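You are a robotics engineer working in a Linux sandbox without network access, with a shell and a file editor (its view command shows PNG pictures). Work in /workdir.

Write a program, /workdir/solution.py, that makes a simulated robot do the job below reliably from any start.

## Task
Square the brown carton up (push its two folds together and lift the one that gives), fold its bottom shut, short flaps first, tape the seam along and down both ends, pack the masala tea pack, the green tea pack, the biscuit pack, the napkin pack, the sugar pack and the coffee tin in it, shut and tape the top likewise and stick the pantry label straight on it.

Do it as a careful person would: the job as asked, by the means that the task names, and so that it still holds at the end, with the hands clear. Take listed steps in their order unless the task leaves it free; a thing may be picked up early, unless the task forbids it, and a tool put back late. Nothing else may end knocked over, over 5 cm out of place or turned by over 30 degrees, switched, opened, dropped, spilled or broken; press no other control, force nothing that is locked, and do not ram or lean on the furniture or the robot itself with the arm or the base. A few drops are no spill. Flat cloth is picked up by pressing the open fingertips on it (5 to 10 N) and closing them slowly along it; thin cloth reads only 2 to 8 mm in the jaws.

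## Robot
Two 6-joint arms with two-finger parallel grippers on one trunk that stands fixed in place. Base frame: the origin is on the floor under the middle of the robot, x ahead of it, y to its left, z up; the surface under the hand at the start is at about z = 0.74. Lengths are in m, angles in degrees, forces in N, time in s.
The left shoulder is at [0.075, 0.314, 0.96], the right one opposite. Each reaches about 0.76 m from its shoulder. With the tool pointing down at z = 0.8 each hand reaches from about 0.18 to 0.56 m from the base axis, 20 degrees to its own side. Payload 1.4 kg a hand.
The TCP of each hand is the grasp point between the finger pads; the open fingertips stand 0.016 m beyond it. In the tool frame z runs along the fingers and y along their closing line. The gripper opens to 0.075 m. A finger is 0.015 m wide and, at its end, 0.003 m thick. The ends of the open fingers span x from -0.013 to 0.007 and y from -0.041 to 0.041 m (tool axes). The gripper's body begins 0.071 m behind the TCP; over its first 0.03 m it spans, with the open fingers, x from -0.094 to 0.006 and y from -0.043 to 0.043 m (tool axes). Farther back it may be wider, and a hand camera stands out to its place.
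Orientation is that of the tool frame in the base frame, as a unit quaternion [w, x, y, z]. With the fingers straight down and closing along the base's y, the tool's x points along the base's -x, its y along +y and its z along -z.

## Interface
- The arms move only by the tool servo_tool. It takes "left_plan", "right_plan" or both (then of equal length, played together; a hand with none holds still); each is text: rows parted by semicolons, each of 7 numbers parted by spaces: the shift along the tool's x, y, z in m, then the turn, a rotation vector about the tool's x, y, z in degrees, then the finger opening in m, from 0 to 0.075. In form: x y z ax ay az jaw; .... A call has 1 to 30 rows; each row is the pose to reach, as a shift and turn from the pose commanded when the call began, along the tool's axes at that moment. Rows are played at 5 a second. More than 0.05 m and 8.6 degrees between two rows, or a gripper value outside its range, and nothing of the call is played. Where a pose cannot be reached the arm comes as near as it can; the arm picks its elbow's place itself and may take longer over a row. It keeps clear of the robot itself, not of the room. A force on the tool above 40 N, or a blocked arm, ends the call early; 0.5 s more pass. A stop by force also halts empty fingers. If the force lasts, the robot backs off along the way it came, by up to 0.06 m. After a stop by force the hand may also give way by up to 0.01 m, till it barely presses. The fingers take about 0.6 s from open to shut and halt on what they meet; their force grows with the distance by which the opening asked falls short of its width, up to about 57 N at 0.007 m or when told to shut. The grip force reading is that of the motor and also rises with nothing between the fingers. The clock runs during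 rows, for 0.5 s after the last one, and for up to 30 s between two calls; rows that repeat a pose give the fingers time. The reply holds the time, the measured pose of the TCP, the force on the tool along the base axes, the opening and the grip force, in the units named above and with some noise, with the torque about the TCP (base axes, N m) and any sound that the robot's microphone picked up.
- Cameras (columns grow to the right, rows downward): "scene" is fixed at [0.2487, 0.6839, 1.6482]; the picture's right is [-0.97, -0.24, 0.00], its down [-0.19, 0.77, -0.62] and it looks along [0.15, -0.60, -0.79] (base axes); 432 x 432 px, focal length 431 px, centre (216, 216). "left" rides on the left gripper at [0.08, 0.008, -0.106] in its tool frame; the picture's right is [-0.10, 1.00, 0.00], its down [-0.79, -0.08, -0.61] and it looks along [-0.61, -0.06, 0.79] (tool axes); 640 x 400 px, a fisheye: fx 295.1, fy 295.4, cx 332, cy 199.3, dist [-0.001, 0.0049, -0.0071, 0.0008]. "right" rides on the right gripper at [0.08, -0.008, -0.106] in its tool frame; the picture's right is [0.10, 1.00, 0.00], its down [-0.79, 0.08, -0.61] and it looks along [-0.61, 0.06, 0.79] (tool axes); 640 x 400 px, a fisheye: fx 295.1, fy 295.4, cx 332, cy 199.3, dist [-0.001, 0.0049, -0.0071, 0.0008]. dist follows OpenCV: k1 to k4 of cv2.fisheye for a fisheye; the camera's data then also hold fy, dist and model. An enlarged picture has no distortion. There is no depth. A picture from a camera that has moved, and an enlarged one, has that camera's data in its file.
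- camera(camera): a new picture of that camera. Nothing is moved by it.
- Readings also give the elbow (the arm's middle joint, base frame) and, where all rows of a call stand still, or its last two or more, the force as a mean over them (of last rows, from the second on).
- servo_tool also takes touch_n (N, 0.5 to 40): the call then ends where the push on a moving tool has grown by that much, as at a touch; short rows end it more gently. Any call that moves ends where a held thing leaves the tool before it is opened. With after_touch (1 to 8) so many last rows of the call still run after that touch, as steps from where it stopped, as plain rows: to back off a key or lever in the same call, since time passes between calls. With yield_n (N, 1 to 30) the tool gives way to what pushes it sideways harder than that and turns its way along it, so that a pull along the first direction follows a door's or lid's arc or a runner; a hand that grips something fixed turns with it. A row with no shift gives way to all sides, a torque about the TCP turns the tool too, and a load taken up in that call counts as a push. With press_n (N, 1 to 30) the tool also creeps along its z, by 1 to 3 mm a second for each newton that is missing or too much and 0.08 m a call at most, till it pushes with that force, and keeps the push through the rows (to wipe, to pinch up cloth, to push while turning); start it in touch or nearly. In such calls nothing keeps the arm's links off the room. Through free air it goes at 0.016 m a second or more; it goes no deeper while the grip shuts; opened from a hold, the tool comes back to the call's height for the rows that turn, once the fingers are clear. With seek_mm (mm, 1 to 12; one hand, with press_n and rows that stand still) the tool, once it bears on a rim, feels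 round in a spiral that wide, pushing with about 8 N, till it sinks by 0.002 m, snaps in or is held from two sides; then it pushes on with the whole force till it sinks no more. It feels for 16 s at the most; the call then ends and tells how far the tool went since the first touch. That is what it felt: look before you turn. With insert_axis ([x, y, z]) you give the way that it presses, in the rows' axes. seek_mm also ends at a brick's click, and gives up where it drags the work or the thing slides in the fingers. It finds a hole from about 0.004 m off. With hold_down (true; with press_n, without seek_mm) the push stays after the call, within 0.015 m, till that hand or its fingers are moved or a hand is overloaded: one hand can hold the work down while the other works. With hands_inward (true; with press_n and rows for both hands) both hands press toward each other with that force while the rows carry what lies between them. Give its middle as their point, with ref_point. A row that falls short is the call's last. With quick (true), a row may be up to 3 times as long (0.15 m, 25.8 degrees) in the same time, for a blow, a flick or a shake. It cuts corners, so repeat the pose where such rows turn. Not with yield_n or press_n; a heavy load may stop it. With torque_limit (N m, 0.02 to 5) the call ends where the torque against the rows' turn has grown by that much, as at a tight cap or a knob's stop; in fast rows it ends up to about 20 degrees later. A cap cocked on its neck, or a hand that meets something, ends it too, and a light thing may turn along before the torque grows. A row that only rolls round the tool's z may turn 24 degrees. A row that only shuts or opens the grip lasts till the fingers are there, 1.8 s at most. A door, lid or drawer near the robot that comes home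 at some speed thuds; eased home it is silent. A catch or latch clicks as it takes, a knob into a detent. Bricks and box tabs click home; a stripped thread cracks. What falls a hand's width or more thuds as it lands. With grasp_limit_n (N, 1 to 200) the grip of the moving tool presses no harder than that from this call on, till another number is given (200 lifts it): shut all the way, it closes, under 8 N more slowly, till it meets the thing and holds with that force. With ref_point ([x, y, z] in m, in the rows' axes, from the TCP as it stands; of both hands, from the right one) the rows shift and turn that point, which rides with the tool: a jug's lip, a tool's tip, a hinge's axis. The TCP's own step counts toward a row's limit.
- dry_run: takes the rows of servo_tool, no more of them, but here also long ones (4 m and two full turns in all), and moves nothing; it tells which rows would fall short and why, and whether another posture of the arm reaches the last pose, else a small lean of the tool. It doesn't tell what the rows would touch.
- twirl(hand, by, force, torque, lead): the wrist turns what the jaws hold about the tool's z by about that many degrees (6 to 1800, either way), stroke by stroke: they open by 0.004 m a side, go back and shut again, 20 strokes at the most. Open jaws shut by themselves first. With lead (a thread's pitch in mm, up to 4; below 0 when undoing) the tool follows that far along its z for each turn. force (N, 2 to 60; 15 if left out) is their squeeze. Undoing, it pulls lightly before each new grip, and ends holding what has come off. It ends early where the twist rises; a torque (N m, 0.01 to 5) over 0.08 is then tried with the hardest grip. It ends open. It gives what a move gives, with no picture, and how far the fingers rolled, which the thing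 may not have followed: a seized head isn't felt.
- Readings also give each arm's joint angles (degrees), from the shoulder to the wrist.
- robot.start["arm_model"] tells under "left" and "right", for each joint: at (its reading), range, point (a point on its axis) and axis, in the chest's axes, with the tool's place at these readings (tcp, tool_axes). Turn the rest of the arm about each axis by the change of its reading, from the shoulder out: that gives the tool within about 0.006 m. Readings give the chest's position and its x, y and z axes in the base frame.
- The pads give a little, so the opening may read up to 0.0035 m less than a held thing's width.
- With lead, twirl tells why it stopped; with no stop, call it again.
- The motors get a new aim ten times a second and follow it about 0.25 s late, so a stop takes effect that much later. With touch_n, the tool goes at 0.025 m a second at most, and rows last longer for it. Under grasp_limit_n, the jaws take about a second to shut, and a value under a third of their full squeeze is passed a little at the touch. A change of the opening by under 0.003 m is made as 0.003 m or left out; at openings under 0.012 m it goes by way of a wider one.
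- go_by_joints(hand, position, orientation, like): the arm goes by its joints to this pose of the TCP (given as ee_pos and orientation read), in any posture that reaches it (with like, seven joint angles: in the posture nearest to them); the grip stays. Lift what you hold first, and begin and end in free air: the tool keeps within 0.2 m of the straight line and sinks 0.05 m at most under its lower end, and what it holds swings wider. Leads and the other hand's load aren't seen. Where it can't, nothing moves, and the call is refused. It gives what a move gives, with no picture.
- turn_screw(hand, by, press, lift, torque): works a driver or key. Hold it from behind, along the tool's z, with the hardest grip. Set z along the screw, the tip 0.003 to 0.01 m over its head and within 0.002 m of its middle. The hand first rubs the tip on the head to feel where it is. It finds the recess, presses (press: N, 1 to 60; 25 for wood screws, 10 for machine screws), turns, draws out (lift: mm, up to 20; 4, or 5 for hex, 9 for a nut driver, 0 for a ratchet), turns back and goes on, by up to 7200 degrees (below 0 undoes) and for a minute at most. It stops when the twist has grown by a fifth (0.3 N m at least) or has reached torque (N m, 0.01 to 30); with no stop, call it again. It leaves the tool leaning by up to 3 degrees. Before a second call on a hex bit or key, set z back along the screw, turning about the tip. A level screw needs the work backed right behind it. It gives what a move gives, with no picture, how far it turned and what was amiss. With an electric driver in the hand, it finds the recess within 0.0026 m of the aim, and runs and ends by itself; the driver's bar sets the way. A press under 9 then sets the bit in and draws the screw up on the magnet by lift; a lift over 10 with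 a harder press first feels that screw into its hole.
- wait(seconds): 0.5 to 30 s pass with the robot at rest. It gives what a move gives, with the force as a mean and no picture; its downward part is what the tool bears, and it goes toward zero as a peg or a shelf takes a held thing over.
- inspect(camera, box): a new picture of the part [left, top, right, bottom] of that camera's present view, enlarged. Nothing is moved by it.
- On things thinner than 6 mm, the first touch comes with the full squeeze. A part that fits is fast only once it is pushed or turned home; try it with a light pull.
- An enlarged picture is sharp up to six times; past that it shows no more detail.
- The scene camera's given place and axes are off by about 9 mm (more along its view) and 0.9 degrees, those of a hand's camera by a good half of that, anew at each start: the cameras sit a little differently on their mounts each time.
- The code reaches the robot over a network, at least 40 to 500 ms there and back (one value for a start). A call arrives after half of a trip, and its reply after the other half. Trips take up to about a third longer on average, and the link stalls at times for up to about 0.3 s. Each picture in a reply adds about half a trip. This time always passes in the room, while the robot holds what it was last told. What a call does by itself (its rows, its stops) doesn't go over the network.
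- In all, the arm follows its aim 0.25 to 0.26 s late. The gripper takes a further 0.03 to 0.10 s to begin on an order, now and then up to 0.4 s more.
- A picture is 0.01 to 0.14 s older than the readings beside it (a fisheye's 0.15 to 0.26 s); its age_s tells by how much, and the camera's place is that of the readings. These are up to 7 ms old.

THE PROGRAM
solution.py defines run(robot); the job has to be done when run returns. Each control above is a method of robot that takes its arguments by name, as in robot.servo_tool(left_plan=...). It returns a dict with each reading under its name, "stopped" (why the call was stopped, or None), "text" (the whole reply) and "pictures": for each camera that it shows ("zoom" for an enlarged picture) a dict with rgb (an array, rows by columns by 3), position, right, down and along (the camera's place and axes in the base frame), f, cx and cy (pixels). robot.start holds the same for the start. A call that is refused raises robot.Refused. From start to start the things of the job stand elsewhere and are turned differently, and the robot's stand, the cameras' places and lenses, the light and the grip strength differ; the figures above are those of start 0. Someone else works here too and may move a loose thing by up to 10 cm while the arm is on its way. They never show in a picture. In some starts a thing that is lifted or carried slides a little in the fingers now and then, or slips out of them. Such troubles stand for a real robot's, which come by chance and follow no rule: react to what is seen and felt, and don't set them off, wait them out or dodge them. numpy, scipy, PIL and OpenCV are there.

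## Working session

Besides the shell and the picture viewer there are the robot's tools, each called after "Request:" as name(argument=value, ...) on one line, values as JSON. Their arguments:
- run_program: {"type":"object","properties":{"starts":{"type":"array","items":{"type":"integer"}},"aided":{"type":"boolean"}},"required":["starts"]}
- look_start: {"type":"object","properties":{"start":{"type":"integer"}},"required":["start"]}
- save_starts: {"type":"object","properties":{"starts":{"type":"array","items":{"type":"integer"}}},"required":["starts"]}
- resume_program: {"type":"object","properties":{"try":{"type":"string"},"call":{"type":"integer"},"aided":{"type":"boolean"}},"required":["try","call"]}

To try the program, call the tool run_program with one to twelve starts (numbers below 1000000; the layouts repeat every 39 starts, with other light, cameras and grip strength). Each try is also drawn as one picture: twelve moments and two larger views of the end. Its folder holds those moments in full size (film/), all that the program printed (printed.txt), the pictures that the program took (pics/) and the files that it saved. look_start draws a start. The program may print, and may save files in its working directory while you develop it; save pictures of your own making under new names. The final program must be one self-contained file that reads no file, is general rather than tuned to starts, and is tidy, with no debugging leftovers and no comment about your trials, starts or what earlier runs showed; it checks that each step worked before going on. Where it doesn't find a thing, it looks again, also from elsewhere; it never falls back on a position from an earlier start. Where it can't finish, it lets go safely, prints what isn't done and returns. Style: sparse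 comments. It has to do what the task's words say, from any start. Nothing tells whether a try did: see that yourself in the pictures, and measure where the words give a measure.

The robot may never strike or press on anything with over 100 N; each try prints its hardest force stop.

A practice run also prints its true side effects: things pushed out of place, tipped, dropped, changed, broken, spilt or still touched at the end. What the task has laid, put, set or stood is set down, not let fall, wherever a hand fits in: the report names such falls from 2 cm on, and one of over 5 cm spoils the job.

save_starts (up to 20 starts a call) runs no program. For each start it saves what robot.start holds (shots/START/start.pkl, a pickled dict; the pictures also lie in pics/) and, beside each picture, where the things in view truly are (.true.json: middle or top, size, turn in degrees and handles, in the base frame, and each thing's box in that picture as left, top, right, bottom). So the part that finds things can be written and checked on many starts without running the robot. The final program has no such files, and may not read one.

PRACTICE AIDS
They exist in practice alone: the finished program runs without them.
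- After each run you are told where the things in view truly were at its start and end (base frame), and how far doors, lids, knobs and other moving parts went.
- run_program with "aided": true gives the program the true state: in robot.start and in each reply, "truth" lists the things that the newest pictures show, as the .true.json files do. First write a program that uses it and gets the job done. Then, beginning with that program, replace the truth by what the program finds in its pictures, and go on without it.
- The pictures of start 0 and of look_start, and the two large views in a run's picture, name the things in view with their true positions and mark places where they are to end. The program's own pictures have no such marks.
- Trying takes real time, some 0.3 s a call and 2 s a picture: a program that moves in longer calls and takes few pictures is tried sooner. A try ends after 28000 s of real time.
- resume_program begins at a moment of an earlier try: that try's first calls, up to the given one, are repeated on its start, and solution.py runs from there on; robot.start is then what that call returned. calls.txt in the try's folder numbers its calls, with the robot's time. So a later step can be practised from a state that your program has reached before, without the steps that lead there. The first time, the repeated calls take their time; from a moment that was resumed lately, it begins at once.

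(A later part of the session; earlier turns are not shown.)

```bash
cd /workdir && cat exp/dev.py exp/dev2.py; cat runs/102_start18/marks.txt; cat tools/log.sh
```

```text
# ---- dev
import pickle,os,glob
_Rig=Rig
def truth(r):
    t = r.get('truth') or []
    if isinstance(t, dict): t = t.get('things', t)
    return {x['name']: x for x in t}
def gun_truth(T):
    t=T['red tape gun']; R=rot(Z,t['yaw'])
    return Pose(np.array(t['centre'])+R@vec(0.037,0.0095,0),R)
def gun_full(g,T):
    t=T['red tape gun']; c,h=np.array(t['centre']),np.array(t['handles'][0])
    gy=g.pose('right').R[:,1]
    d=c-h
    gy=gy*np.sign(gy@d) if abs(gy@d)>0.006 else gy
    e=unit(d); n=unit(gy-e*(e@gy)); a=math.atan2(0.0175,0.093)
    gx=e*math.cos(a)-n*math.sin(a); gy=e*math.sin(a)+n*math.cos(a)
    R=np.column_stack([gx,gy,np.cross(gx,gy)])
    return Pose(c+R@vec(0.037,0.0095,0),R)
def start_no(): return int(os.getcwd().split('start')[-1])
def theta(T):
    for n in ('left','right'):
        if f'brown carton {n} wall' in T: return T[f'brown carton {n} wall']['now']
    return 180-T['brown carton back wall']['now']
def wall_frames(th):
    t=0.00175; c,s=math.cos(math.radians(th)),math.sin(math.radians(th))
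    e=vec(0,-c,s); n=vec(0,s,c); a=vec(0,-0.125,t); b=vec(0,0.125,t)
    return dict(front=(vec(0,0,0),Z,None), right=(a+0.085*e-t*n,n,a), left=(b+0.085*e+t*n,-n,b+0.17*e), back=(vec(0,0,t)+0.17*e+t*Z,-Z,a+0.17*e))
def carton_pose(T):
    """(pose of the front wall's centre, theta) from whatever parts are seen"""
    def fit(th):
        W=wall_frames(th); A,B=[],[]
        for n,t in T.items():
            w=n.split()[2:]
            if not n.startswith('brown carton') or w==['inside']: continue
            if not w: A.append(0*Z); B.append(t['centre']); continue
            c,nn,pv=W[w[0]]
            if w[1]=='wall': A+=[c,pv]; B+=[t['centre'],t['pivot']]; continue
            d=X if w[1]=='top' else -X; a=math.radians(t['now']); p=c+0.0505*d
            A+=[p,p+0.0425*(math.cos(a)*d+math.sin(a)*nn)]; B+=[t['pivot'],t['centre']]
        A,B=np.array(A),np.array(B); R=Rotation.align_vectors(B-B.mean(0),A-A.mean(0))[0].as_matrix()
        P=Pose(B.mean(0)-R@A.mean(0),R); return P,np.abs(P@A-B).max()
    try: th=theta(T)
    except KeyError: th=min(np.arange(60,110,1.0),key=lambda a:fit(a)[1])
    return fit(th)[0],th
def carton_mid(T):
    P,th=carton_pose(T); W=wall_frames(th); return Pose(P@((W['left'][0]+W['right'][0])/2),P.R),th
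def flaps(T):
    return ' '.join(''.join(w[0] for w in n.split()[2:4])+f"={t['now']:.0f}" for n,t in sorted(T.items()) if n.endswith('flap') and abs(t['now'])>1.5)
def cstate(T):
    try: M,th=carton_mid(T)
    except Exception as e: return 'unseen'
    return f"M {np.round(M.p,3).tolist()} rv {np.round(np.degrees(rotvec(M.R))).astype(int).tolist()} th {th:.0f} {flaps(T)}"


# ---- dev layer 2: logging robot, state snapshots
import time
def freeze(v):
    if isinstance(v,dict): return {k:freeze(x) for k,x in v.items()}
    if isinstance(v,(list,tuple)): return type(v)(freeze(x) for x in v)
    if type(v).__name__ in globals() and isinstance(globals()[type(v).__name__],type) and hasattr(v,'__dict__'):
        return {'__c':type(v).__name__,**{k:freeze(x) for k,x in v.__dict__.items() if k not in('robot','rig') and not callable(x)}}
    return v
def thaw(v):
        d={k:thaw(x) for k,x in v.items() if k!='__c'}
        if '__c' not in v: return d
        o=object.__new__(globals()[v['__c']]); o.__dict__.update(d); return o
    if isinstance(v,(list,tuple)): return type(v)(thaw(x) for x in v)
    return v
class Spy:
    def __init__(s,robot): s.r=robot; s.start=robot.start; s.T=dict(truth(robot.start)); s.now=dict(s.T); s.n=0; s.t0=time.time()
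    def __getattr__(s,k):
        f=getattr(s.r,k)
        if k=='Refused' or not callable(f): return f
        def call(**a):
            r=f(**a); s.n+=1; s.now=truth(r); s.T.update(s.now); return r
        return call
def mark(g,tag,*state):
    """snapshot for resuming: resume at the printed call"""
    g.wait(0.5) if hasattr(g,'wait') else setattr(g,'last',g.robot.wait(seconds=0.5))
    pickle.dump((g.last['clock'],g.robot.n,freeze((g,)+state)),open(f'mark_{tag}.pkl','wb'))
    print(f'[{tag} call {g.robot.n} t={g.last["clock"]:.0f} real {time.time()-g.robot.t0:.0f}]')
def restore(robot,run,tag):
    c,n,st=pickle.load(open(f'/workdir/runs/{run}/mark_{tag}.pkl','rb')); st=thaw(st); g=st[0]
    g.__dict__.setdefault('weight',dict.fromkeys(HANDS)); g.heard=''
    old={h:g.reading(h) for h in HANDS}; g.robot=Spy(robot); g.robot.n=n; g.last=robot.start
    d=max(np.linalg.norm(g.reading(h).p-old[h].p) for h in HANDS)
    if d>0.002: print('RESUME MISMATCH',d)
    return st
def keepviews(g,tag,views):
    pickle.dump((freeze(views),dict(g.robot.T),g.grey,dict(g.robot.now)),open(f'views_{tag}.pkl','wb'))
def off(P,Q,per=360): return f"{np.round((P.p-Q.p)[:2]*1000).astype(int).tolist()} {wrap(yaw_of(P)-yaw_of(Q),per):.1f}"
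def true_sheet(T):
    P=carton_pose({n:t for n,t in T.items()})[0]; return Pose([*P.p[:2],TABLE],rot(Z,yaw_of(P)))
def scene_errors(S,T):
    t=T['pantry label']; o=['label '+off(S.label,Pose(t['centre'],rot(Z,t['yaw']+90)),180),'gun '+off(S.gun,gun_truth(T))]
    if S.sheet is not None: o.append('sheet '+off(S.sheet,true_sheet(T),180))
    o+=[n[:3]+' '+off(P,Pose(T[n]['centre'],rot(Z,T[n]['yaw'])),180 if 'tin' not in n else .01) for n,P in S.goods.items()]
    print(' | '.join(o))
Rig=_Rig
def rp(g,tag):
    print(' ',tag,*[f"{h[0]} F{np.round(g.force(h)).astype(int).tolist()} w{g.width(h)}" for h in HANDS if np.linalg.norm(g.force(h))>2.5 or g.jaw[h]==0],cstate(g.robot.now),(g.ended or '')[:50])
def true_good(g,n):
    t=g.robot.T[n]; return Pose(t['centre'],rot(Z,t['yaw']))
def traced(name,say):
    f=globals()[name]
    def w(*a,**k):
        r=f(*a,**k); s=say(r,*a,**k)
        if s: print(f't{a[0].last["clock"]:.0f} c{a[0].robot.n} {name}',s,(a[0].ended or '')[:60])
        return r
    globals()[name]=w
def carton_err(g,C):
    try: M,th=carton_mid(g.robot.now)
    except Exception: return 'unseen'
    y=M.R[:,1]; z=M.R[:,0]*np.sign(M.R[:,0]@C.pose.R[:,2]); y=y*np.sign(y@C.pose.R[:,1]); e=M.R@vec(0,-cosd(th),sind(th)); x=cross(y,z); e*=np.sign(e@x)
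    return f"at {np.round(C.middle(),3).tolist()} yaw {C.yaw():.1f} err {np.round(1000*(C.middle()-M.p)).astype(int).tolist()} {wrap(C.yaw()-math.degrees(math.atan2(-y[0],y[1])),180):.1f} skew {C.skew:.1f}/{math.degrees(math.asin(e@y)):.1f} {[round(v) for v in C.flaps.values()]} {flaps(g.robot.now)}"
LOOKS=[]
_find_carton=find_carton
def find_carton(sight,guess,**k):
    r=_find_carton(sight,guess,**k); LOOKS.append(r[1])
    pickle.dump(freeze((sight.views,sight.grey,guess,k,r,SPY[0].now)),open(f'carton_{SPY[0].n:04d}.pkl','wb')); return r
SPY=[]
_si=Spy.__init__
def _init(s,robot): _si(s,robot); SPY[:]=[s]
Spy.__init__=_init
per=lambda n: .01 if n==TIN else 180
traced('see_good',lambda r,g,S,n,h: f"{n[:3]} {r} err {off(S.goods[n],true_good(g,n),per(n))}")
traced('pick',lambda r,g,S,n,h,way: f"{n[:3]} {h} {way} {r is not None} w {g.width(h)} inhand {np.round(1000*(g.pose(h).inv()@true_good(g,n).p)).astype(int).tolist()} believed {r and np.round(1000*r.inv().p).astype(int).tolist()}")
traced('put',lambda r,g,S,n,h,grip,goal: f"{n[:3]} {r} {np.round(goal.p,3).tolist()} err {off(goal,true_good(g,n),per(n))}")
traced('drag',lambda r,g,S,n,h,R,goal: f"{n[:3]} {h} err {off(goal,true_good(g,n),per(n))}")
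traced('see_sheet',lambda r,g,S: f"{np.round(r.p[:2],3).tolist()} {yaw_of(r):.0f} err {off(r,true_sheet(g.robot.now))}")
traced('see_carton',lambda r,g,S,*a,**k: f"q{max(LOOKS[-1-len(a):]):.2f} "+carton_err(g,r))
def _und(r,g,S): scene_errors(S,g.robot.T); return str(r)
traced('undisturbed',_und)
def grip_truth(g):
    return gun_full(g,g.robot.T).inv()@g.pose('right')
def gs(g,S,tag,grip,file='log.txt'):
    s=''
    if 'red tape gun' in g.robot.now:
        G=gun_full(g,g.robot.now); P=G.inv()@g.pose('right')
        s=f"a{math.degrees(math.atan2(P.R[0,2],-P.R[2,2])):.0f} tcp{np.round(1000*P.p).astype(int).tolist()}"
        try:
            O=Pose(carton_mid(g.robot.T)[0].p+HIGH/2*Z,S.carton.pose.R); s+=f" true{np.round(1000*(O.inv()@(G@ROLLER))).astype(int).tolist()} C{np.round(1000*O.p).astype(int).tolist()}"
        except Exception: pass
    with open(file,'a') as f: builtins.print(' ',tag,s,'F',np.round(g.force('right')).astype(int).tolist(),' '.join(str(v) for k,v in g.last.items() if 'sound' in k or 'heard' in k),(g.ended or '')[:90],file=f)
traced('grasp_gun',lambda r,g,S,grip: f"{r} w {g.width('right')} gun {np.round(S.gun.p,3).tolist()} {yaw_of(S.gun):.0f} err {off(S.gun,gun_truth(g.robot.T))}")
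import traceback,builtins
_play=Rig.play
def _logged(g,rows,**k):
    r=_play(g,rows,**k)
    with open('trace.txt','a') as f: builtins.print(g.robot.n,f"t{g.last['clock']:.0f}",'>'.join([s.name for s in traceback.extract_stack()[-6:-2] if s.name not in('w','<lambda>')][-2:]),*[f"{h[0]}{np.round(1000*g.pose(h).p).astype(int).tolist()}F{np.round(g.force(h)).astype(int).tolist()}w{1000*g.width(h):.0f}".replace(' ','') for h in rows],cstate(g.robot.now),file=f)
    if r: print(f'STOP c{g.robot.n}',[f.name for f in traceback.extract_stack()[-5:-2]],r.replace('approached as far as the arm can','')[:170],[g.joints(h).round().astype(int).tolist() for h in rows])
    return r
Rig.play=_logged
def print(*a,**k):
    with open('log.txt','a') as f: builtins.print(*a,**k,file=f)
def resumed(robot):
    s=robot.start; best=None
    for f in sorted(glob.glob(f'/workdir/runs/*_start{start_no()}/marks.txt'),reverse=True):
        for line in open(f):
            tag,call,clock,*p=line.split()
            d=abs(float(clock)-s['clock'])*.002+np.abs(np.array(p,float)-(s['left_ee_pos']+s['right_ee_pos'])).max()
            if best is None or d<best[0]-2e-4: best=(d,f.split('/')[-2],tag)
    print('resume',best); return best[2],restore(robot,*best[1:])
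_mark=mark
def mark(g,tag,*state):
    _mark(g,tag,*state)
    with open('marks.txt','a') as f: builtins.print(tag,g.robot.n,g.last['clock'],*g.last['left_ee_pos'],*g.last['right_ee_pos'],file=f)
_calibrate=calibrate
def calibrate(g,views,touches=()):
    if touches and SPY: pickle.dump(freeze((g,views,touches,g.robot.T)),open('stock.pkl','wb'))
    return _calibrate(g,views,touches)
def drive(robot,steps,stop=None):
    """steps: list of (tag, function(rig, scene))"""
    tag='stock'
    try:
        if robot.start.get('clock'): tag,(g,S)=resumed(robot)
        else:
            g=Rig(Spy(robot)); S=take_stock(g); scene_errors(S,g.robot.T); mark(g,'stock',S)
        tags=['stock']+[t for t,_ in steps]
        for tag,f in steps[tags.index(tag):]:
            f(g,S); mark(g,tag,S)
            if tag==stop: break
        builtins.print('ok',tag)
    except Exception as e:
        print([(f.name,f.line[:60]) for f in traceback.extract_tb(e.__traceback__)[-3:]],repr(e)); builtins.print('FAILED',tag,repr(e)[:150])
def good_in(g,S,n):
    t=g.robot.now.get(n)
    if not t: return 'unseen'
    try: M=carton_mid(g.robot.T)[0]; p=S.carton.pose.R.T@(np.array(t['centre'])-M.p)
    except Exception: return 'nocarton'
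    return f"in{np.round(1000*p[:2]).astype(int).tolist()} h{1000*(t['centre'][2]-GOODS[n][1][2]/2-TABLE-FLOOR):.0f} yaw{wrap(t['yaw']+90-S.carton.yaw(),180):.0f} tilt{t.get('tilt','')}"
traced('stow',lambda r,g,S,n,grip: f"{n[:3]} {r} "+' | '.join(f'{m[:3]} {good_in(g,S,m)}' for m in list(SLOTS)[:list(SLOTS).index(n)+1]))
def ls(g,tag,pic=None):
    t=g.robot.now.get('pantry label')
    print(' ',tag,t and (t['centre'],t['yaw'],t['tilt'],t['size'],t['foot_top_z'],'inhand',np.round(1000*(g.pose('right').inv()@t['centre'])).astype(int).tolist()),*[f"{h[0]} F{np.round(g.force(h)).astype(int).tolist()} w{g.width(h)}" for h in HANDS],[v for k,v in g.last.items() if 'sound' in k or 'heard' in k],(g.ended or '')[:60])
    if pic is not None:
        v=View(g.robot.start['pictures']['scene']) if 'scene' in g.robot.start.get('pictures',{}) else View(g.robot.camera(camera='scene')['pictures']['scene'])
        c=v.project(pic[None])[0]; r=42; g.robot.inspect(camera='scene',box=[int(c[0]-r),int(c[1]-r),int(c[0]+r),int(c[1]+r)])
def snap(g,hand='left',r=70):
    g.look(hand); v=View(g.robot.camera(camera='scene')['pictures']['scene']); c=v.project((g.pose(hand).p+.08*Z)[None])[0]
    g.robot.inspect(camera='scene',box=[int(c[0]-r),int(c[1]-r),int(c[0]+r),int(c[1]+r)])
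packed 692 1463.8 0.2162 0.187 1.0224 0.2073 -0.0997 1.0779
top 858 1961.8 0.232 0.1622 1.0065 0.2985 -0.0895 0.9785
#!/bin/bash
# log.sh [run] [pattern] : logs of the last (or given) run
r=${1:-$(ls /workdir/runs | tail -1 | cut -c1-3)}
for d in /workdir/runs/${r}*; do echo "== $(basename $d)"; grep -E "${2:-.}" $d/log.txt | tail -${3:-60} | cut -c1-${4:-210}; done
```

```bash
cd /workdir && awk '/packed call/{f=1} f' runs/102_start18/log.txt | cut -c1-190 | head -130
```

```text
[packed call 692 t=1464 real 171]
fold left -5 [0.3441, 0.1207, 0.843] x[-0.02, 1.0, 0.09] z[0.33, 0.09, -0.94] 42
stop 2 [0.3279, -0.149, 0.8338] x[-0.88, 0.44, 0.17] z[0.17, 0.62, -0.77]
  left 2.2 -0.004 l F[-1, 2, 4] w0.0 r F[-1, -2, 0] w0.0 M [0.342, -0.004, 0.792] rv [126, -1, 126] th 90 lb=90 rt=46 
t1496 c705 see_carton q0.86 at [0.34, -0.008, 0.792] yaw -2.1 err [-3, -4, 1] -0.6 skew 0.0/-0.4 [0, 0, 25, 4] rb=90 rt=20 
fold right -5 [0.3349, -0.1345, 0.843] x[-0.02, -1.0, 0.09] z[0.33, -0.09, -0.94] 42
stop 3 [0.3432, 0.1352, 0.8362] x[-0.5, -0.75, 0.43] z[0.0, -0.5, -0.87]
  right 2.2 -0.001 l F[1, 0, 0] w0.0 r F[-1, -4, 2] w0.0 M [0.34, -0.002, 0.792] rv [126, -3, 127] th 90 lt=42 rb=90 rt=20 
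t1516 c717 see_carton q0.87 at [0.336, -0.005, 0.792] yaw -3.2 err [-4, -2, 1] -1.2 skew 0.0/-0.4 [0, 0, 25, 19] lt=18 rb=90 rt=20 
  press 54 [(1.7, 0), (1.7, 2)] l F[1, 3, 4] w0.0 r F[2, -1, 6] w0.0 M [0.34, -0.002, 0.792] rv [126, -3, 126] th 90 lt=51 rb=90 rt=49 
  press 66 [(1.7, 1), (1.7, 2)] l F[0, 1, 5] w0.0 r F[0, -2, 4] w0.0 M [0.34, -0.002, 0.792] rv [126, -2, 126] th 90 lt=61 rb=90 rt=60 
  press 78 [(1.7, 2), (1.7, 2)] l F[-1, 1, 6] w0.0 r F[1, -1, 5] w0.0 M [0.34, -0.002, 0.792] rv [126, -3, 127] th 90 lt=72 rb=90 rt=72 
  held {'left': ('left', 145), 'right': ('right', 122)} lag [2, -6] l F[0, -4, 5] w0.0 r F[0, 2, 2] w0.0 M [0.34, -0.002, 0.792] rv [126, -3, 127] th 90 bb=90 fb=90 lt=122 rb=90 rt=141 
  rest l F[-2, 0, -2] w0.0 r F[1, 2, -1] w0.0 M [0.34, -0.002, 0.792] rv [126, -3, 127] th 90 lt=74 rb=90 rt=86 
t1569 c730 see_carton q0.88 at [0.337, -0.004, 0.792] yaw -2.8 err [-3, -2, 1] -0.8 skew 0.0/-0.4 [0, 0, 87, 73] lt=74 rb=90 rt=86 
  pinned l F[-1, -1, 0] w0.0 r F[0, 0, 3] w0.0 M [0.34, -0.002, 0.792] rv [126, -3, 126] th 90 lt=99 rb=90 rt=86 
fold far -24 [0.425, 0.0214, 0.843] x[-0.47, 0.29, -0.84] z[0.43, -0.75, -0.5] 42
  far 1.0 0.057 l F[-1, 1, 4] w0.0 r F[1, 1, 2] w0.0 M [0.34, -0.002, 0.792] rv [126, -3, 126] th 90 bt=2 lt=99 rb=90 rt=86 
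  far 2.8 0.039 l F[3, 2, 11] w0.0 r F[1, 0, 2] w0.0 M [0.34, -0.002, 0.792] rv [126, -3, 126] th 90 bt=16 lt=99 rb=90 rt=86 
  far 2.8 0.001 l F[4, -2, 6] w0.0 r F[1, 0, 2] w0.0 M [0.34, -0.002, 0.792] rv [126, -3, 126] th 90 bt=44 lt=99 rb=90 rt=86 
  far 2.2 -0.005 l F[3, -4, 4] w0.0 r F[0, 0, 1] w0.0 M [0.334, 0.001, 0.792] rv [-127, 0, -127] th 90 bt=46 lt=99 rb=90 rt=86 
  press 54 [(1.7, -8)] l F[1, -1, 4] w0.0 r F[0, 0, 2] w0.0 M [0.321, 0.004, 0.792] rv [-124, -6, -124] th 90 bt=38 lt=100 rb=90 rt=86 
  press 66 [(1.7, 2)] l F[5, 0, 5] w0.0 r F[0, 0, 3] w0.0 M [0.321, 0.004, 0.792] rv [-124, -6, -124] th 90 bt=36 lt=100 rb=90 rt=86 
  press 78 [(1.7, 9)] l F[5, 0, 7] w0.0 r F[-1, 0, 2] w0.0 M [0.321, 0.004, 0.792] rv [-124, -6, -124] th 90 bt=34 lt=100 rb=90 rt=86 
  press 78 [(2.2, 8)] l F[4, -1, 8] w0.0 r F[-1, 1, 2] w0.0 M [0.321, 0.004, 0.792] rv [-124, -6, -124] th 90 bt=35 lt=100 rb=90 rt=86 
  press 78 [(2.7, 7)] l F[4, -1, 11] w0.0 r F[0, 1, 3] w0.0 M [0.321, 0.004, 0.792] rv [-124, -6, -124] th 90 bt=35 lt=100 rb=90 rt=86 
  press 78 [(3.2, 7)] l F[4, -1, 12] w0.0 r F[0, 2, 2] w0.0 M [0.321, 0.004, 0.792] rv [-124, -6, -124] th 90 bt=35 lt=100 rb=90 rt=86 
  held {'left': ('far', 94)} lag [21] l F[-2, 4, 17] w0.0 r F[0, 0, 2] w0.0 M [0.321, 0.003, 0.792] rv [-124, -6, -124] th 90 bt=37 lt=100 rb=90 rt=86 
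  rest l F[-1, 1, -3] w0.0 r F[0, 0, 2] w0.0 M [0.317, 0.003, 0.792] rv [-123, -9, -123] th 90 bt=22 lt=101 rb=90 rt=86 
  unpinned l F[-1, 0, -1] w0.0 r F[-1, 0, -4] w0.0 M [0.317, 0.003, 0.792] rv [-123, -9, -123] th 90 bt=21 lt=84 rb=90 rt=86 
t1637 c753 see_carton q0.89 at [0.311, 0.002, 0.792] yaw 7.9 err [-6, 0, 1] -0.4 skew 0.0/-0.4 [2, 24, 87, 85] bt=21 fb=90 lb=90 lt=84 rt=86 
t1668 c762 see_carton q0.92 at [0.345, -0.026, 0.792] yaw -2.6 err [-6, -3, 0] -0.3 skew 0.0/-0.4 [2, 24, 87, 85] bt=21 lb=90 lt=84 rb=90 rt=86 
  pinned l F[0, 0, 0] w0.0 r F[2, 1, 2] w0.0 M [0.351, -0.023, 0.792] rv [126, -2, 126] th 90 bb=90 bt=21 lb=90 lt=100 rt=86 
fold far -25 [0.4331, -0.0004, 0.843] x[-0.47, 0.29, -0.84] z[0.43, -0.75, -0.5] 42
  far 1.0 0.034 l F[1, 1, 2] w0.0 r F[-1, 0, 2] w0.0 M [0.351, -0.023, 0.792] rv [126, -2, 126] th 90 bb=90 bt=23 lb=90 lt=100 rt=86 
  far 2.8 0.004 l F[6, -2, 1] w0.0 r F[1, 0, 2] w0.0 M [0.346, -0.022, 0.792] rv [127, 0, 127] th 90 bb=90 bt=39 lb=90 lt=100 rt=86 
  far 2.8 -0.006 l F[4, 0, 5] w0.0 r F[1, 0, 3] w0.0 M [0.338, -0.021, 0.792] rv [-126, -4, -126] th 90 bb=90 bt=41 lb=90 lt=100 rt=86 
  far 2.2 -0.014 l F[3, -2, 5] w0.0 r F[0, 1, 2] w0.0 M [0.331, -0.02, 0.792] rv [-124, -7, -124] th 90 bb=90 bt=43 lb=90 lt=100 rt=86 
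  press 54 [(1.7, -27)] l F[3, -1, 1] w0.0 r F[0, 0, 2] w0.0 M [0.307, -0.022, 0.792] rv [-118, -19, -118] th 90 bb=90 bt=25 lb=90 lt=100 rt=86 
  press 66 [(1.7, -18)] l F[4, 1, 3] w0.0 r F[0, 1, 3] w0.0 M [0.307, -0.022, 0.792] rv [-118, -19, -118] th 90 bt=26 lb=90 lt=100 rt=86 
  press 78 [(1.7, -11)] l F[5, 0, 4] w0.0 r F[0, 0, 3] w0.0 M [0.307, -0.022, 0.792] rv [-118, -19, -118] th 90 bb=90 bt=26 lb=90 lt=100 rt=86 
  held {'left': ('far', 94)} lag [-7] l F[1, 3, 5] w0.0 r F[0, 0, 2] w0.0 M [0.306, -0.022, 0.792] rv [-117, -19, -118] th 90 bb=90 bt=30 lb=90 lt=101 rt=86 
  rest l F[-2, 0, -2] w0.0 r F[-1, 0, 3] w0.0 M [0.303, -0.023, 0.792] rv [-116, -21, -117] th 90 bb=90 bt=22 lb=90 lt=101 rt=86 
  unpinned l F[-1, 0, 1] w0.0 r F[0, 1, 0] w0.0 M [0.303, -0.023, 0.792] rv [-116, -21, -117] th 90 bb=90 bt=22 lb=90 lt=84 rt=86 
t1734 c782 see_carton q0.88 at [0.292, -0.025, 0.792] yaw 19.5 err [-11, -2, 1] -0.4 skew 0.0/-0.4 [4, 21, 87, 85] bt=22 fb=90 lb=90 lt=84 rt=86 
t1767 c792 see_carton q0.91 at [0.346, -0.026, 0.792] yaw -4.1 err [-8, -2, 0] -1.4 skew 0.0/-0.4 [4, 21, 87, 85] bt=21 lb=90 lt=84 rb=90 rt=85 
  pinned l F[1, 0, 1] w0.0 r F[3, 1, 3] w0.0 M [0.354, -0.024, 0.792] rv [126, -3, 126] th 90 bb=90 bt=21 lb=90 lt=100 rt=85 
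fold far -26 [0.4351, -0.0019, 0.843] x[-0.75, -0.63, 0.2] z[0.38, -0.66, -0.64] 45
  far 1.0 0.039 l F[1, 1, 3] w0.0 r F[0, 0, 3] w0.0 M [0.354, -0.024, 0.792] rv [126, -3, 126] th 90 bb=90 bt=22 lb=90 lt=101 rt=85 
  far 2.8 0.004 l F[7, -1, 2] w0.0 r F[-1, 0, 2] w0.0 M [0.35, -0.023, 0.792] rv [126, -1, 127] th 90 bb=90 bt=41 lb=90 lt=101 rt=86 
  far 2.8 -0.005 l F[6, 0, 5] w0.0 r F[1, 0, 1] w0.0 M [0.342, -0.022, 0.792] rv [-126, -3, -126] th 90 bb=90 bt=44 lb=90 lt=101 rt=86 
  far 2.2 -0.013 l F[5, -4, 3] w0.0 r F[1, 0, 2] w0.0 M [0.334, -0.02, 0.792] rv [-124, -7, -124] th 90 bb=90 bt=44 lb=90 lt=101 rt=86 
  press 54 [(1.7, -39)] l F[1, -1, -1] w0.0 r F[-1, 0, 2] w0.0 M [0.295, -0.019, 0.792] rv [-118, -18, -118] th 90 bb=90 bt=23 lb=90 lt=102 rt=86 
  press 66 [(1.7, -29)] l F[4, 0, 3] w0.0 r F[1, 0, 2] w0.0 M [0.295, -0.019, 0.792] rv [-118, -18, -118] th 90 bb=90 bt=23 lb=90 lt=102 rt=86 
  press 78 [(1.7, -21)] l F[2, 1, 4] w0.0 r F[0, 0, 2] w0.0 M [0.295, -0.019, 0.792] rv [-118, -18, -118] th 90 bb=90 bt=24 lb=90 lt=102 rt=86 
  held {'left': ('far', 94)} lag [-16] l F[1, 1, 3] w0.0 r F[-1, 0, 2] w0.0 M [0.295, -0.02, 0.792] rv [-118, -18, -118] th 90 bb=90 bt=28 lb=90 lt=102 rt=86 
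  rest l F[-4, 0, -2] w0.0 r F[-1, 0, 2] w0.0 M [0.295, -0.02, 0.792] rv [-118, -18, -118] th 90 bb=90 bt=22 lb=90 lt=102 rt=86 
  unpinned l F[-1, 0, 0] w0.0 r F[1, 2, -1] w0.0 M [0.295, -0.02, 0.792] rv [-118, -18, -118] th 90 bb=90 bt=22 lb=90 lt=84 rt=86 
t1832 c812 see_carton q0.93 at [0.289, -0.022, 0.792] yaw 16.9 err [-6, -2, 1] -0.5 skew 0.0/-0.4 [1, 23, 87, 85] bb=90 bt=22 lt=84 rb=90 rt=86 
t1858 c821 see_carton q0.92 at [0.344, -0.026, 0.792] yaw -4.7 err [-6, -2, 0] -0.9 skew 0.0/-0.4 [1, 23, 87, 85] bt=22 lb=90 lt=84 rb=90 rt=86 
fold near -9 [0.258, -0.0187, 0.843] x[-0.97, -0.22, 0.13] z[0.0, -0.5, -0.87] 44
stop -12 [0.44, -0.0406, 0.8355] x[-0.87, -0.47, -0.17] z[0.0, 0.34, -0.94]
  near 2.2 -0.001 l F[-4, -4, 5] w0.0 r F[-1, 0, 2] w0.0 M [0.353, -0.021, 0.792] rv [124, -6, 124] th 90 bb=90 bt=34 ft=43 lb=90 lt=86 rb=90 rt=87 
t1885 c835 see_carton q0.92 at [0.351, -0.023, 0.792] yaw -6.6 err [-3, -2, 1] -1.0 skew 0.0/0.0 [20, 24, 87, 85] bt=22 ft=19 lt=84 rb=90 rt=86 
  press 54 [(1.7, 0), (1.7, -1)] l F[-8, 2, 5] w0.0 r F[5, -1, 6] w0.0 M [0.359, -0.023, 0.792] rv [122, -11, 122] th 90 bt=49 ft=48 lt=87 rb=90 rt=87 
  press 66 [(1.7, 0), (1.7, -1)] l F[-5, 2, 6] w0.0 r F[6, -1, 6] w0.0 M [0.359, -0.023, 0.792] rv [122, -11, 122] th 90 bt=63 ft=62 lt=88 rb=90 rt=88 
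  press 78 [(1.7, -1), (1.7, 1)] l F[-3, 0, 7] w0.0 r F[2, -1, 7] w0.0 M [0.359, -0.023, 0.792] rv [122, -11, 122] th 90 bt=74 ft=78 lt=89 rb=90 rt=89 
  held {'left': ('near', 94), 'right': ('far', 94)} lag [2, 3] l F[-2, 2, 11] w0.0 r F[0, -2, 8] w0.0 M [0.359, -0.023, 0.792] rv [122, -11, 122] th 90 bt=90 ft=90 lt=90 rb=90 rt=90 
  rest l F[0, 1, -2] w0.0 r F[-1, -1, -2] w0.0 M [0.359, -0.023, 0.792] rv [122, -11, 122] th 90 bt=53 ft=53 lt=88 rb=90 rt=88 
t1940 c848 see_carton q0.94 at [0.353, -0.026, 0.792] yaw -10.8 err [-6, -3, 1] -0.8 skew 0.0/0.2 [59, 53, 87, 85] bt=53 ft=53 lt=88 rt=88 
t1960 c857 see_carton q0.91 at [0.352, -0.028, 0.792] yaw 1.7 err [-5, -3, 1] 0.8 skew 0.0/0.2 [59, 53, 87, 85] bt=53 ft=53 lt=88 rt=88 
[top call 858 t=1962 real 471]
```

```bash
cd /workdir && cat src/k_tape.py src/i_turn.py
```

```text
ROLLER, GUN_WEIGHT = vec(0.1045, -0.058, 0), (vec(-0.01, -0.015, 0), 4.2)
GUN_BALLS = np.array([(0, 0, 0, 0.056), (0.06, -0.04, 0, 0.034), (0.1045, -0.058, 0.015, 0.015), (0.1045, -0.058, -0.015, 0.015),
                      (-0.12, -0.027, 0, 0.018), (-0.175, -0.027, 0, 0.018)])
GUN_TAPE = [GUN[0], drum(0.012, -0.024, 0.024, ROLLER), np.array([(*p, z) for p in ((0.047, 0.025), (0.094, -0.064)) for z in (-0.024, 0.024)])]
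GUN_JAW = 0.06


def gun_grip(lean, way, along):
    """The hand's pose in the gun's frame, across the handle."""
    return Pose([along, -0.027, -0.008], frame(vec(sind(lean), 0, -cosd(lean)), y=way * Y))


TURNING, TAPING, HANGING = gun_grip(20, 1, -0.115), gun_grip(25, -1, -0.083), gun_grip(22, -1, -0.075)


def see_gun(rig, scene):
    """Looks at the gun from where the right hand is. True if it is about where it was thought to be."""
    old = scene.gun
    pose, quality = find_gun(Sight(rig, [rig.look('right')]), near=old)
    if quality < 0.6 or np.linalg.norm(pose.p - old.p) > 0.025:
        scene.gun = scene.sure('tape gun', find_gun(look_round(rig, scene, (2, 4, 5, 6), ['right']), scene.boxes('gun')))
        return False
    scene.gun = pose
    return True


def grasp_gun(rig, scene, grip):
    """Shuts the right hand on the gun's handle. False if the gun was not there."""
    rig.travel('right', (scene.gun @ grip).shifted(0.085 * Z), scene.boxes(), jaw=OPEN)
    if not see_gun(rig, scene):
        return False
    at, scene.gun_home = scene.gun @ grip, scene.gun_home or scene.gun
    rig.move(right=(at.shifted(0.045 * Z), GUN_JAW), speed=0.1)
    rig.move(right=at.shifted(rig.settle('right', at.shifted(0.045 * Z), within=0.003)), speed=0.06)
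    if not rig.ended and rig.pose('right').p[2] < at.p[2] + 0.009:
        rig.settle('right', at)
        rig.move(right=[0.0] * 4, grasp_limit_n=200)
        if 0.017 < rig.width('right') < 0.03:
            return True
    rig.move(right=[GUN_JAW, GUN_JAW, at.shifted(0.085 * Z)], speed=0.1)
    return False


def release_gun(rig, scene, pose):
    rig.load['right'], rig.weight['right'], scene.gun = None, None, pose
    rig.move(right=[GUN_JAW] * 3 + [(rig.cmd['right'].shifted(0.085 * Z), OPEN)], speed=0.08)


def slide_gun(rig, scene, goal):
    """Turns the gun where it lies."""
    for _ in range(5):
        if np.linalg.norm(scene.gun.p - goal.p) < 0.025 and angle(scene.gun.R, goal.R) < 8:
            return
        if grasp_gun(rig, scene, TURNING):
            path = [scene.gun.toward(goal, t) @ TURNING for t in (0, 0.5, 1)]
            rig.move(right=[rig.arm['right'].braced(p, [(p.p, -1.5 * Z)]) for p in path] + path[-1:], speed=0.06, spin=25)
            release_gun(rig, scene, goal)
            see_gun(rig, scene)
    raise Failed('the tape gun could not be turned')


def plan_gun_rest(rig, scene):
    """The nearest pose in which the gun can be taken for taping."""
    options, boxes = [], scene.boxes('gun')
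    for turn, dx, dy in itertools.product(range(0, 61, 5), (0, -0.03, 0.03), (0, 0.03)):
        pose = Pose(scene.gun.p + (dx, dy, 0), rot(Z, turn) @ scene.gun.R)
        reach = rig.arm['right'].margin(pose @ TURNING, pose @ TAPING, (pose @ TAPING).shifted(0.1 * Z))
        room = min(gap(np.c_[pose @ GUN_BALLS[:, :3], GUN_BALLS[:, 3]], boxes), rig.clearance('right', pose @ TAPING, boxes, OPEN))
        options.append((min(reach, 15) + 1000 * min(room, 0.025) - turn / 10 - 100 * (abs(dx) + dy), pose))
    return max(options, key=lambda o: o[0])[1]


def hold_gun(rig, grip):
    rig.load['right'] = np.c_[grip.inv() @ GUN_BALLS[:, :3], GUN_BALLS[:, 3]]
    rig.weight['right'] = grip.inv() @ GUN_WEIGHT[0], GUN_WEIGHT[1]


def take_gun(rig, scene):
    for _ in range(5):
        if rig.arm['right'].margin(scene.gun @ TAPING, (scene.gun @ TAPING).shifted(0.1 * Z)) < 6:
            slide_gun(rig, scene, plan_gun_rest(rig, scene))
        if grasp_gun(rig, scene, TAPING):
            scene.holster, scene.gun = scene.gun, None
            hold_gun(rig, TAPING)
            rig.move(right=(scene.holster @ TAPING).shifted(0.06 * Z), speed=0.06)
            if rig.width('right') > 0.017:
                return
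            release_gun(rig, scene, scene.holster)
    raise Failed('the tape gun could not be taken')


def put_gun(rig, scene, grip):
    at = scene.holster @ grip
    rig.travel('right', at.shifted(0.06 * Z), scene.boxes(), speed=0.08, spin=20)
    rig.move(right=at.shifted(0.015 * Z), speed=0.05)
    trim = rig.settle('right', at.shifted(0.015 * Z), within=0.004)
    rig.weight['right'] = None
    rig.move(right=[at.shifted(trim * (1, 1, 0) + up * Z) for up in (0.025, 0.012, 0.002)], speed=0.04); gs(rig,scene,'down',grip)
    release_gun(rig, scene, scene.holster)


def gun_over(carton, along, up, lean):
    """The gun's pose with its roller this far along the seam and above the rim, leaning ahead by this angle."""
    ahead = carton.pose.R[:, 1]
    x, y = -cosd(lean) * Z - sind(lean) * ahead, sind(lean) * Z - cosd(lean) * ahead
    R = np.column_stack([x, y, cross(x, y)])
    return Pose(carton.pose @ vec(0, along, up) - R @ ROLLER, R)


def find_grip(sight, held, grip):
    """The hand's pose in the gun's frame, from the outline of the roll, the tape and the roller."""
    def moved(x):
        return grip @ Pose(x[:3], from_rotvec(np.radians(x[3:])))

    def shape(x):
        gun = held @ moved(x).inv()
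        return [gun @ part for part in GUN_TAPE]

    patches = [Patch(v, sight.grey[v.hand], held @ grip.inv() @ vec(0.03, -0.02, 0), 0.14, 256) for v in sight.views]
    spread = vec(0.012, 0.003, 0.006, 2, 8, 2)
    fit = Fit(patches, lambda p: p.like('red', 'orange') - p.like('grey') * (1 - p.dark), shape,
              [vec(0, 0, 0, 0, a, 0) for a in (-10, 0, 10)], spread / 2, lambda x: 0.002 * np.sum((x / spread) ** 2))
    return moved(fit.x), fit.quality


def see_grip(rig, scene, grip):
    held = rig.pose('right')
    rig.travel('left', vantage(rig, 'left', held @ grip.inv() @ np.vstack(GUN_TAPE), scene.boxes()), scene.boxes(), jaw=OPEN)
    sight = Sight(rig, [rig.look(h) for h in HANDS])
    seen, quality = find_grip(sight, held, grip)
    print('grip',seen,round(quality,2),'true',grip_truth(rig))
    return seen if quality > 0.6 else None


def hold_flaps(rig, scene):
    """The left hand presses both long flaps shut, a finger on each, and so holds the carton on the table."""
    carton = scene.carton
    R = carton.pose.R @ rot(X, -45) @ frame(-Z, x=Y)

    def at(up, force):
        point = carton.pose @ vec(0, 0.075, up)
        return rig.arm['left'].braced(Pose(point - R @ vec(0.007, 0, 0.016), R), [(point, force * Z)])

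    rig.travel('left', at(0.085, 0), scene.boxes(), jaw=OPEN)
    rig.settle('left', at(0.085, 0), within=0.003)
    firm = 12 if min(carton.flaps.values()) < 80 else 4
    rig.move(left=[at(0.045, firm / 6), at(0.02, firm * 2 / 3), at(0.003, 12), (at(0.003, 13), 0.045)], speed=0.05)
    return rig.pose('left').p[2] < at(0.016, 0).p[2]


def lay_strip(rig, scene, grip):
    """Rolls tape up the right wall and along the seam, and dips the gun beyond the far end, where its blade cuts."""
    carton, trim = scene.carton, np.zeros(3)
    wall, top, ahead = -LONG / 2 - 0.0137, 0.016, carton.pose.R[:, 1]

    def at(along, up, lean, force=0 * Z):
        gun = gun_over(carton, along, up, lean).shifted(carton.pose.R @ trim)
        return rig.arm['right'].braced(gun @ grip, [(gun @ ROLLER, force)])

    def roller():
        return carton.pose.inv() @ (rig.pose('right') @ grip.inv() @ ROLLER)

    def go(*way, free):
        rig.move(right=[at(*w) for w in way], speed=0.04)
        trim[:] += 0.7 * (vec(0, *way[-1][:2]) - roller()) * free
        gs(rig,scene,f'{np.round(1000*roller()).astype(int).tolist()}',grip,'gun.txt')

    rig.travel('right', at(wall - 0.05, -0.055, -32), scene.boxes(), speed=0.08, spin=20)
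    go((wall - 0.03, -0.055, -32), free=(1, 1, 1))
    go((wall - 0.014, -0.055, -32), free=(1, 1, 1))
    go((wall, -0.055, -32, -ahead), free=(1, 0, 1))
    go((wall, -0.055, -32, -7 * ahead), free=(1, 0, 1))
    against_wall = roller()[1]
    go((wall, -0.035, -31, -7 * ahead), free=(1, 0, 0))
    for up in np.arange(-0.015, 0.06, 0.008):
        go((wall, up, -28, -6 * ahead), free=(1, 0, 0))
        if roller()[1] > against_wall + 0.008 and roller()[2] > 0:
            break
    trim[2] = roller()[2] - top + 0.003
    go((roller()[1], top, -22, 4 * Z), (-0.10, top, -15, 8 * Z), free=(1, 0, 0))
    go((-0.07, top, -12, 8 * Z), free=(1, 1, 0))
    go((-0.035, top, -10, 8 * Z), free=(1, 1, 0))
    rig.move(left=[rig.pose('left'), rig.pose('left').shifted(0.05 * Z + 0.03 * ahead)], speed=0.06)
    carton.flaps.update(near=90, far=90)
    rest(rig, scene, 'left')
    for along in (0.0, 0.035, 0.07, 0.1):
        go((along, top, -8, 8 * Z), free=(1, 1, 0))
    rig.heard = ''
    go((0.115, top, -8, 4 * Z), (0.13, top, -8, Z), (0.143, 0, -10), (0.15, -0.012, -10), free=0)
    for up in (-0.02, -0.035):
        if 'snap' not in rig.heard:
            go((0.165, up, -10), free=0)
    rig.move(right=[at(0.17, 0.05, -8), at(0.12, 0.07, -8)], speed=0.06); gs(rig,scene,'cut',grip)


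def taped(sight, carton, line, normal):
    """The share of the points along a face's middle where it is more orange than to either side."""
    points = carton.pose @ (line + vec(-0.056, -0.048, -0.011, -0.008, 0.008, 0.011, 0.048, 0.056)[:, None, None] * X)
    shares = []
    for view in sight.views:
        patch = Patch(view, sight.grey[view.hand], points=points)
        blue, free = patch.tint[..., 1], patch.free[2:6].all(0)
        beside = np.median(blue[[0, 1, 6, 7]][patch.free[[0, 1, 6, 7]]]) if patch.free.mean() > 0.7 else -np.inf
        if unit(view.pose.p - points.mean((0, 1))) @ normal > 0.25 and free.mean() > 0.7:
            shares.append((blue[2:6].mean(0) < beside - 0.11)[free].mean())
    return max(shares, default=0.0)


def strip_holds(rig, scene):
    """Looks whether the flaps are shut, with tape along the seam and down the right wall."""
    carton = see_carton(rig, scene, flaps=('near', 'far'))
    seam, tail = np.linspace((0, -0.115, 2 * CARD), (0, 0.1, 2 * CARD), 40), np.linspace((0, 0, -0.008), (0, 0, -0.036), 10) - (LONG + CARD) / 2 * Y
    out, along = carton.hinge('right')[1], taped(scene.sight, carton, seam, Z)
    rig.travel('right', vantage(rig, 'right', carton.pose @ np.vstack([tail - 0.05 * X, tail + 0.05 * X]), scene.boxes(), out), scene.boxes())
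    down = taped(Sight(rig, [rig.look('right')]), carton, tail, out); print('taped', along, down)
    if min(carton.flaps['near'], carton.flaps['far']) < 70 or along < 0.88 or down < 0.75:
        return False
    carton.flaps.update(near=90, far=90)
    return True


def tape_end(rig, scene):
    for _ in range(4):
        bring(rig, scene, scene.bench, near=0.03, askew=10)
        take_gun(rig, scene)
        rig.travel('right', gun_over(scene.carton, -0.23, 0.03, -25) @ HANGING, scene.boxes(), speed=0.08, spin=20); gs(rig,scene,'shown',HANGING)
        grip = see_grip(rig, scene, HANGING)
        if grip:
            hold_gun(rig, grip)
            print('held',hold_flaps(rig, scene)); rp(rig,'hold')
            lay_strip(rig, scene, grip)
        put_gun(rig, scene, grip or HANGING)
        if grip and strip_holds(rig, scene):
            return
    raise Failed('the tape does not hold')


def half_turn(rig, scene):
    bring(rig, scene, scene.bench @ flat((0, 0, 180), 0))
    scene.carton = scene.carton.renamed()


def return_gun(rig, scene):
    slide_gun(rig, scene, scene.gun_home)


LEANS = np.array([rot(Z, az) @ rot(Y, -tilt) @ frame(-Z, x=-X) @ rot(Z, roll)
                  for az in range(-90, 91, 15) for tilt in range(10, 71, 10) for roll in range(-150, 151, 15)])


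def ease(rig, hand, pose, boxes, others=(), shape=hand_shape(0.0)):
    """0 for a pose well within reach and clear of everything, less for a tight one."""
    q, reach = rig.arm[hand].solve(pose)
    if reach < 4:
        return -99
    balls = rig.arm[hand].balls(q, shape)
    room = min([gap(balls[18:], boxes + FRAME)] + [gap_between(balls, b) for b in others])
    return min(reach - 15, 0) + 1000 * min(room - 0.018, 0)


def plan_tips(rig, hand, side, path, spot, axis, swings):
    """The hand's pose along a path of the carton, with its shut fingertips on a spot of a wall.
    They grip only with their outer edge, so the closing line lies in the plane of the tool's tilt."""
    def at(R, swing, t, away=0.0):
        c = path(t)
        middle, out, _ = c.hinge(side)
        point = middle + c.pose.R @ spot + (CARD / 2 + away) * out
        return against(point, out, rot(axis, np.interp(t, (0, 0.5, 1), swing)) @ R), point, out

    out = path(0.5).hinge(side)[1]
    boxes = {t: path(t).boxes() for t in (0, 0.5, 1)}
    best = (-25, None, None)
    for (k, swing), off, phase, s in itertools.product(enumerate(swings), (50, 57, 44), range(-100, 101, 10), (1, -1)):
        R = frame(-cosd(off) * out - sind(off) * rot(out, phase) @ Z, y=s * out)
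        score = -abs(off - 50) / 3 - 4 * k - abs(phase) / 100
        for t in boxes:
            if score > best[0]:
                score += ease(rig, hand, at(R, swing, t)[0], boxes[t])
        best = max(best, (score, R, swing), key=lambda b: b[0])
    if best[1] is None:
        raise Failed('the carton is out of reach')
    if best[0]<-3: print('tips',hand,round(best[0]),best[2],Pose(0*Z,best[1]))
    return functools.partial(at, *best[1:])


def squeeze_along(rig, scene, path, spot, axis, swings, force):
    """Both hands squeeze the carton between their fingertips and take it along a path.
    They turn about the axis by the first of the swings (angles at start, middle and end) that they can."""
    sides = sorted(SIDES, key=lambda side: -path(0.5).hinge(side)[1][1])[::3]
    tips = {hand: plan_tips(rig, hand, side, path, spot, axis, swings) for hand, side in zip(HANDS, sides)}

    def at(hand, t, away=0.0, push=0.0):
        pose, point, out = tips[hand](t, away)
        return rig.arm[hand].braced(pose, [(point, push * out)])

    meet(rig, scene, {h: at(h, 0, 0.025) for h in HANDS})
    rig.move(**{h: [at(h, 0), at(h, 0, 0, force)] for h in HANDS}, speed=0.05)
    steps = np.linspace(0, 1, 3 + round(angle(path(0).pose.R, path(1).pose.R) / 10))[1:]
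    rig.move(**{h: [at(h, t, 0, force) for t in steps] for h in HANDS}, speed=0.06, spin=25)
    rig.move(**{h: [at(h, 1), at(h, 1, 0.03)] for h in HANDS}, speed=0.06)
    scene.carton = path(1)


def shove(rig, scene, dx, dy, turn):
    carton = scene.carton

    def path(t):
        c = carton.moved(0, 0, t * turn)
        return c.moved(*(carton.middle() - c.middle())[:2] + t * vec(dx, dy), 0)

    squeeze_along(rig, scene, path, -HIGH / 2 * Z, Z, [vec(-turn, 0, turn) * share for share in (0.5, 0.4, 0.3)], 4)


def tip_over(rig, scene):
    """Rolls the carton over its far edge, with the fingertips on its end walls as an axle."""
    carton, spot = scene.carton, vec(-0.035, 0, -0.044)
    ahead, axis, _ = carton.pose.R.T
    edge = vec(WIDE / 2, 0, -carton.depth)

    def reach(a):
        return (rot(Y, a) @ (spot - edge))[0]

    def path(t):
        a = 90 * t
        slid = reach(a) - reach(0) - (reach(np.clip(a, 22, 72)) - reach(22))
        return carton.at(Pose(carton.pose @ edge - slid * ahead, rot(axis, a) @ carton.pose.R) @ Pose(-edge))

    squeeze_along(rig, scene, path, spot, axis, [(-lead, 0, 0) for lead in (48, 40, 30)], 7)
    scene.carton = Carton(Pose(scene.carton.pose @ (-HIGH * Z), rot(Z, carton.yaw()) @ LYING), shut=True)


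def bring(rig, scene, goal, near=0.015, askew=5, **free):
    """Slides the carton till its middle and its yaw are those of the goal; half turns go clockwise."""
    for _ in range(9):
        yaw = scene.carton.yaw()
        miss, turn = (goal.p - scene.carton.middle())[:2], wrap(yaw_of(goal) - yaw + 60) - 60
        if np.linalg.norm(miss) < near and abs(turn) < askew:
            return
        way = math.copysign(1, turn)
        lag = 3 * (abs(turn) > 3)
        shove(rig, scene, *miss, way * (lag + min(abs(turn), 57 - (way * yaw + 12) % 45)))
        see_carton(rig, scene, **free)
    raise Failed('the carton could not be brought into place')


def stand_up(rig, scene, goal):
    """Pinches the upper flap of the lying carton, swings that end up and sets the carton down."""
    carton = scene.carton
    crease = Pose(carton.hinge('far')[0], rot(Z, carton.yaw()))
    foot = crease @ vec(carton.depth, 0, -WIDE)

    def raised(a, lift=0.0):
        R = crease.R @ rot(Y, a)
        return Pose(foot - R @ vec(carton.depth, 0, -WIDE) + lift * Z, R)

    def carried(a, end, lift):
        p = raised(a, lift).p
        p[:2] = raised(15).p[:2] + (end - raised(15).p[:2]) * max((a - 15) / 75, 0) ** 1.5
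        return Pose(p, raised(a).R)

    def pinch(K, pitch, way, jaw=0.0, back=0.0):
        R = K.R @ rot(Y, pitch)
        grip = K @ (-FLAP * X) + (0.03 - back) * R[:, 0] + max(jaw / 2 - 0.008, 0) * R[:, 2]
        return Pose(grip, frame(R @ rot(Z, way[0]) @ X, y=way[1] * R[:, 2]))

    def path(way, end):
        swing = [pinch(carried(a, end, 0.012), max(30 - a, 0) / 2, way) for a in (25, 40, 55, 70, 82, 90)]
        return [pinch(crease, 30, way, 0.06, 0.05), pinch(crease, 30, way, 0.06), pinch(raised(15), 15, way)] + swing + [pinch(carried(90, end, -0.004), 0, way)]

    options = []
    for hand, swerve, flip, short in itertools.product(HANDS, (-40, -30, -20, 20, 30, 40), (1, -1), (0, 0.02, 0.04)):
        end = goal.p[:2] + (WIDE / 2 - short) * crease.R[:2, 0]
        poses = path((swerve, flip), end)
        reach = rig.arm[hand].margin(*poses)
        if reach > 4:
            room = min(rig.clearance(hand, p, scene.boxes('carton'), 0.06) for p in poses[:3])
            options.append((min(reach, 12) + 1000 * min(room, 0.018) - 200 * short - abs(swerve) / 10, hand, poses, end))
    if not options:
        raise Failed('the flap to lift the carton by is out of reach')
    _, hand, poses, end = max(options, key=lambda o: o[0])
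    rest(rig, scene, HANDS[hand == 'left'])
    rig.travel(hand, poses[0], scene.boxes(), jaw=0.06)
    rig.move(**{hand: poses[1]}, speed=0.06)
    rig.move(**{hand: [(poses[2], 0.012), 0.0, 0.0, 0.0, 0.0]}, speed=0.06, grasp_limit_n=25); rp(rig,'pinched')
    held = 0.0008 < rig.width(hand) < 0.007
    if held:
        rig.move(**{hand: poses[3:-1]}, speed=0.08, spin=25); rp(rig,'hang')
        rig.move(**{hand: poses[-1]}, speed=0.04); rp(rig,'down')
        scene.carton = carton.at(Pose([*goal.p[:2], TABLE + carton.depth], crease.R)).moved(*end - WIDE / 2 * crease.R[:2, 0] - goal.p[:2], 0)
    else:
        rig.move(**{hand: (poses[1], 0.06)}, speed=0.06)
    away = rig.cmd[hand] @ Pose(-0.055 * Z)
    rig.move(**{hand: [0.035, 0.035, 0.035, away]}, speed=0.08)


def set_on_end(rig, scene, goal):
    for _ in range(4):
        lying = scene.carton
        stand_up(rig, scene, goal)
        if not see_carton(rig, scene, lying, skews=None if lying.shut else (0,)).lying():
            return
    raise Failed('the carton could not be stood up')


def turn_upright(rig, scene):
    for _ in range(3):
        bring(rig, scene, scene.bench, near=0.025, askew=8)
        standing = scene.carton
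        tip_over(rig, scene)
        if see_carton(rig, scene, standing).lying():
            return set_on_end(rig, scene, scene.stowage)
    raise Failed('the carton could not be turned over')
```

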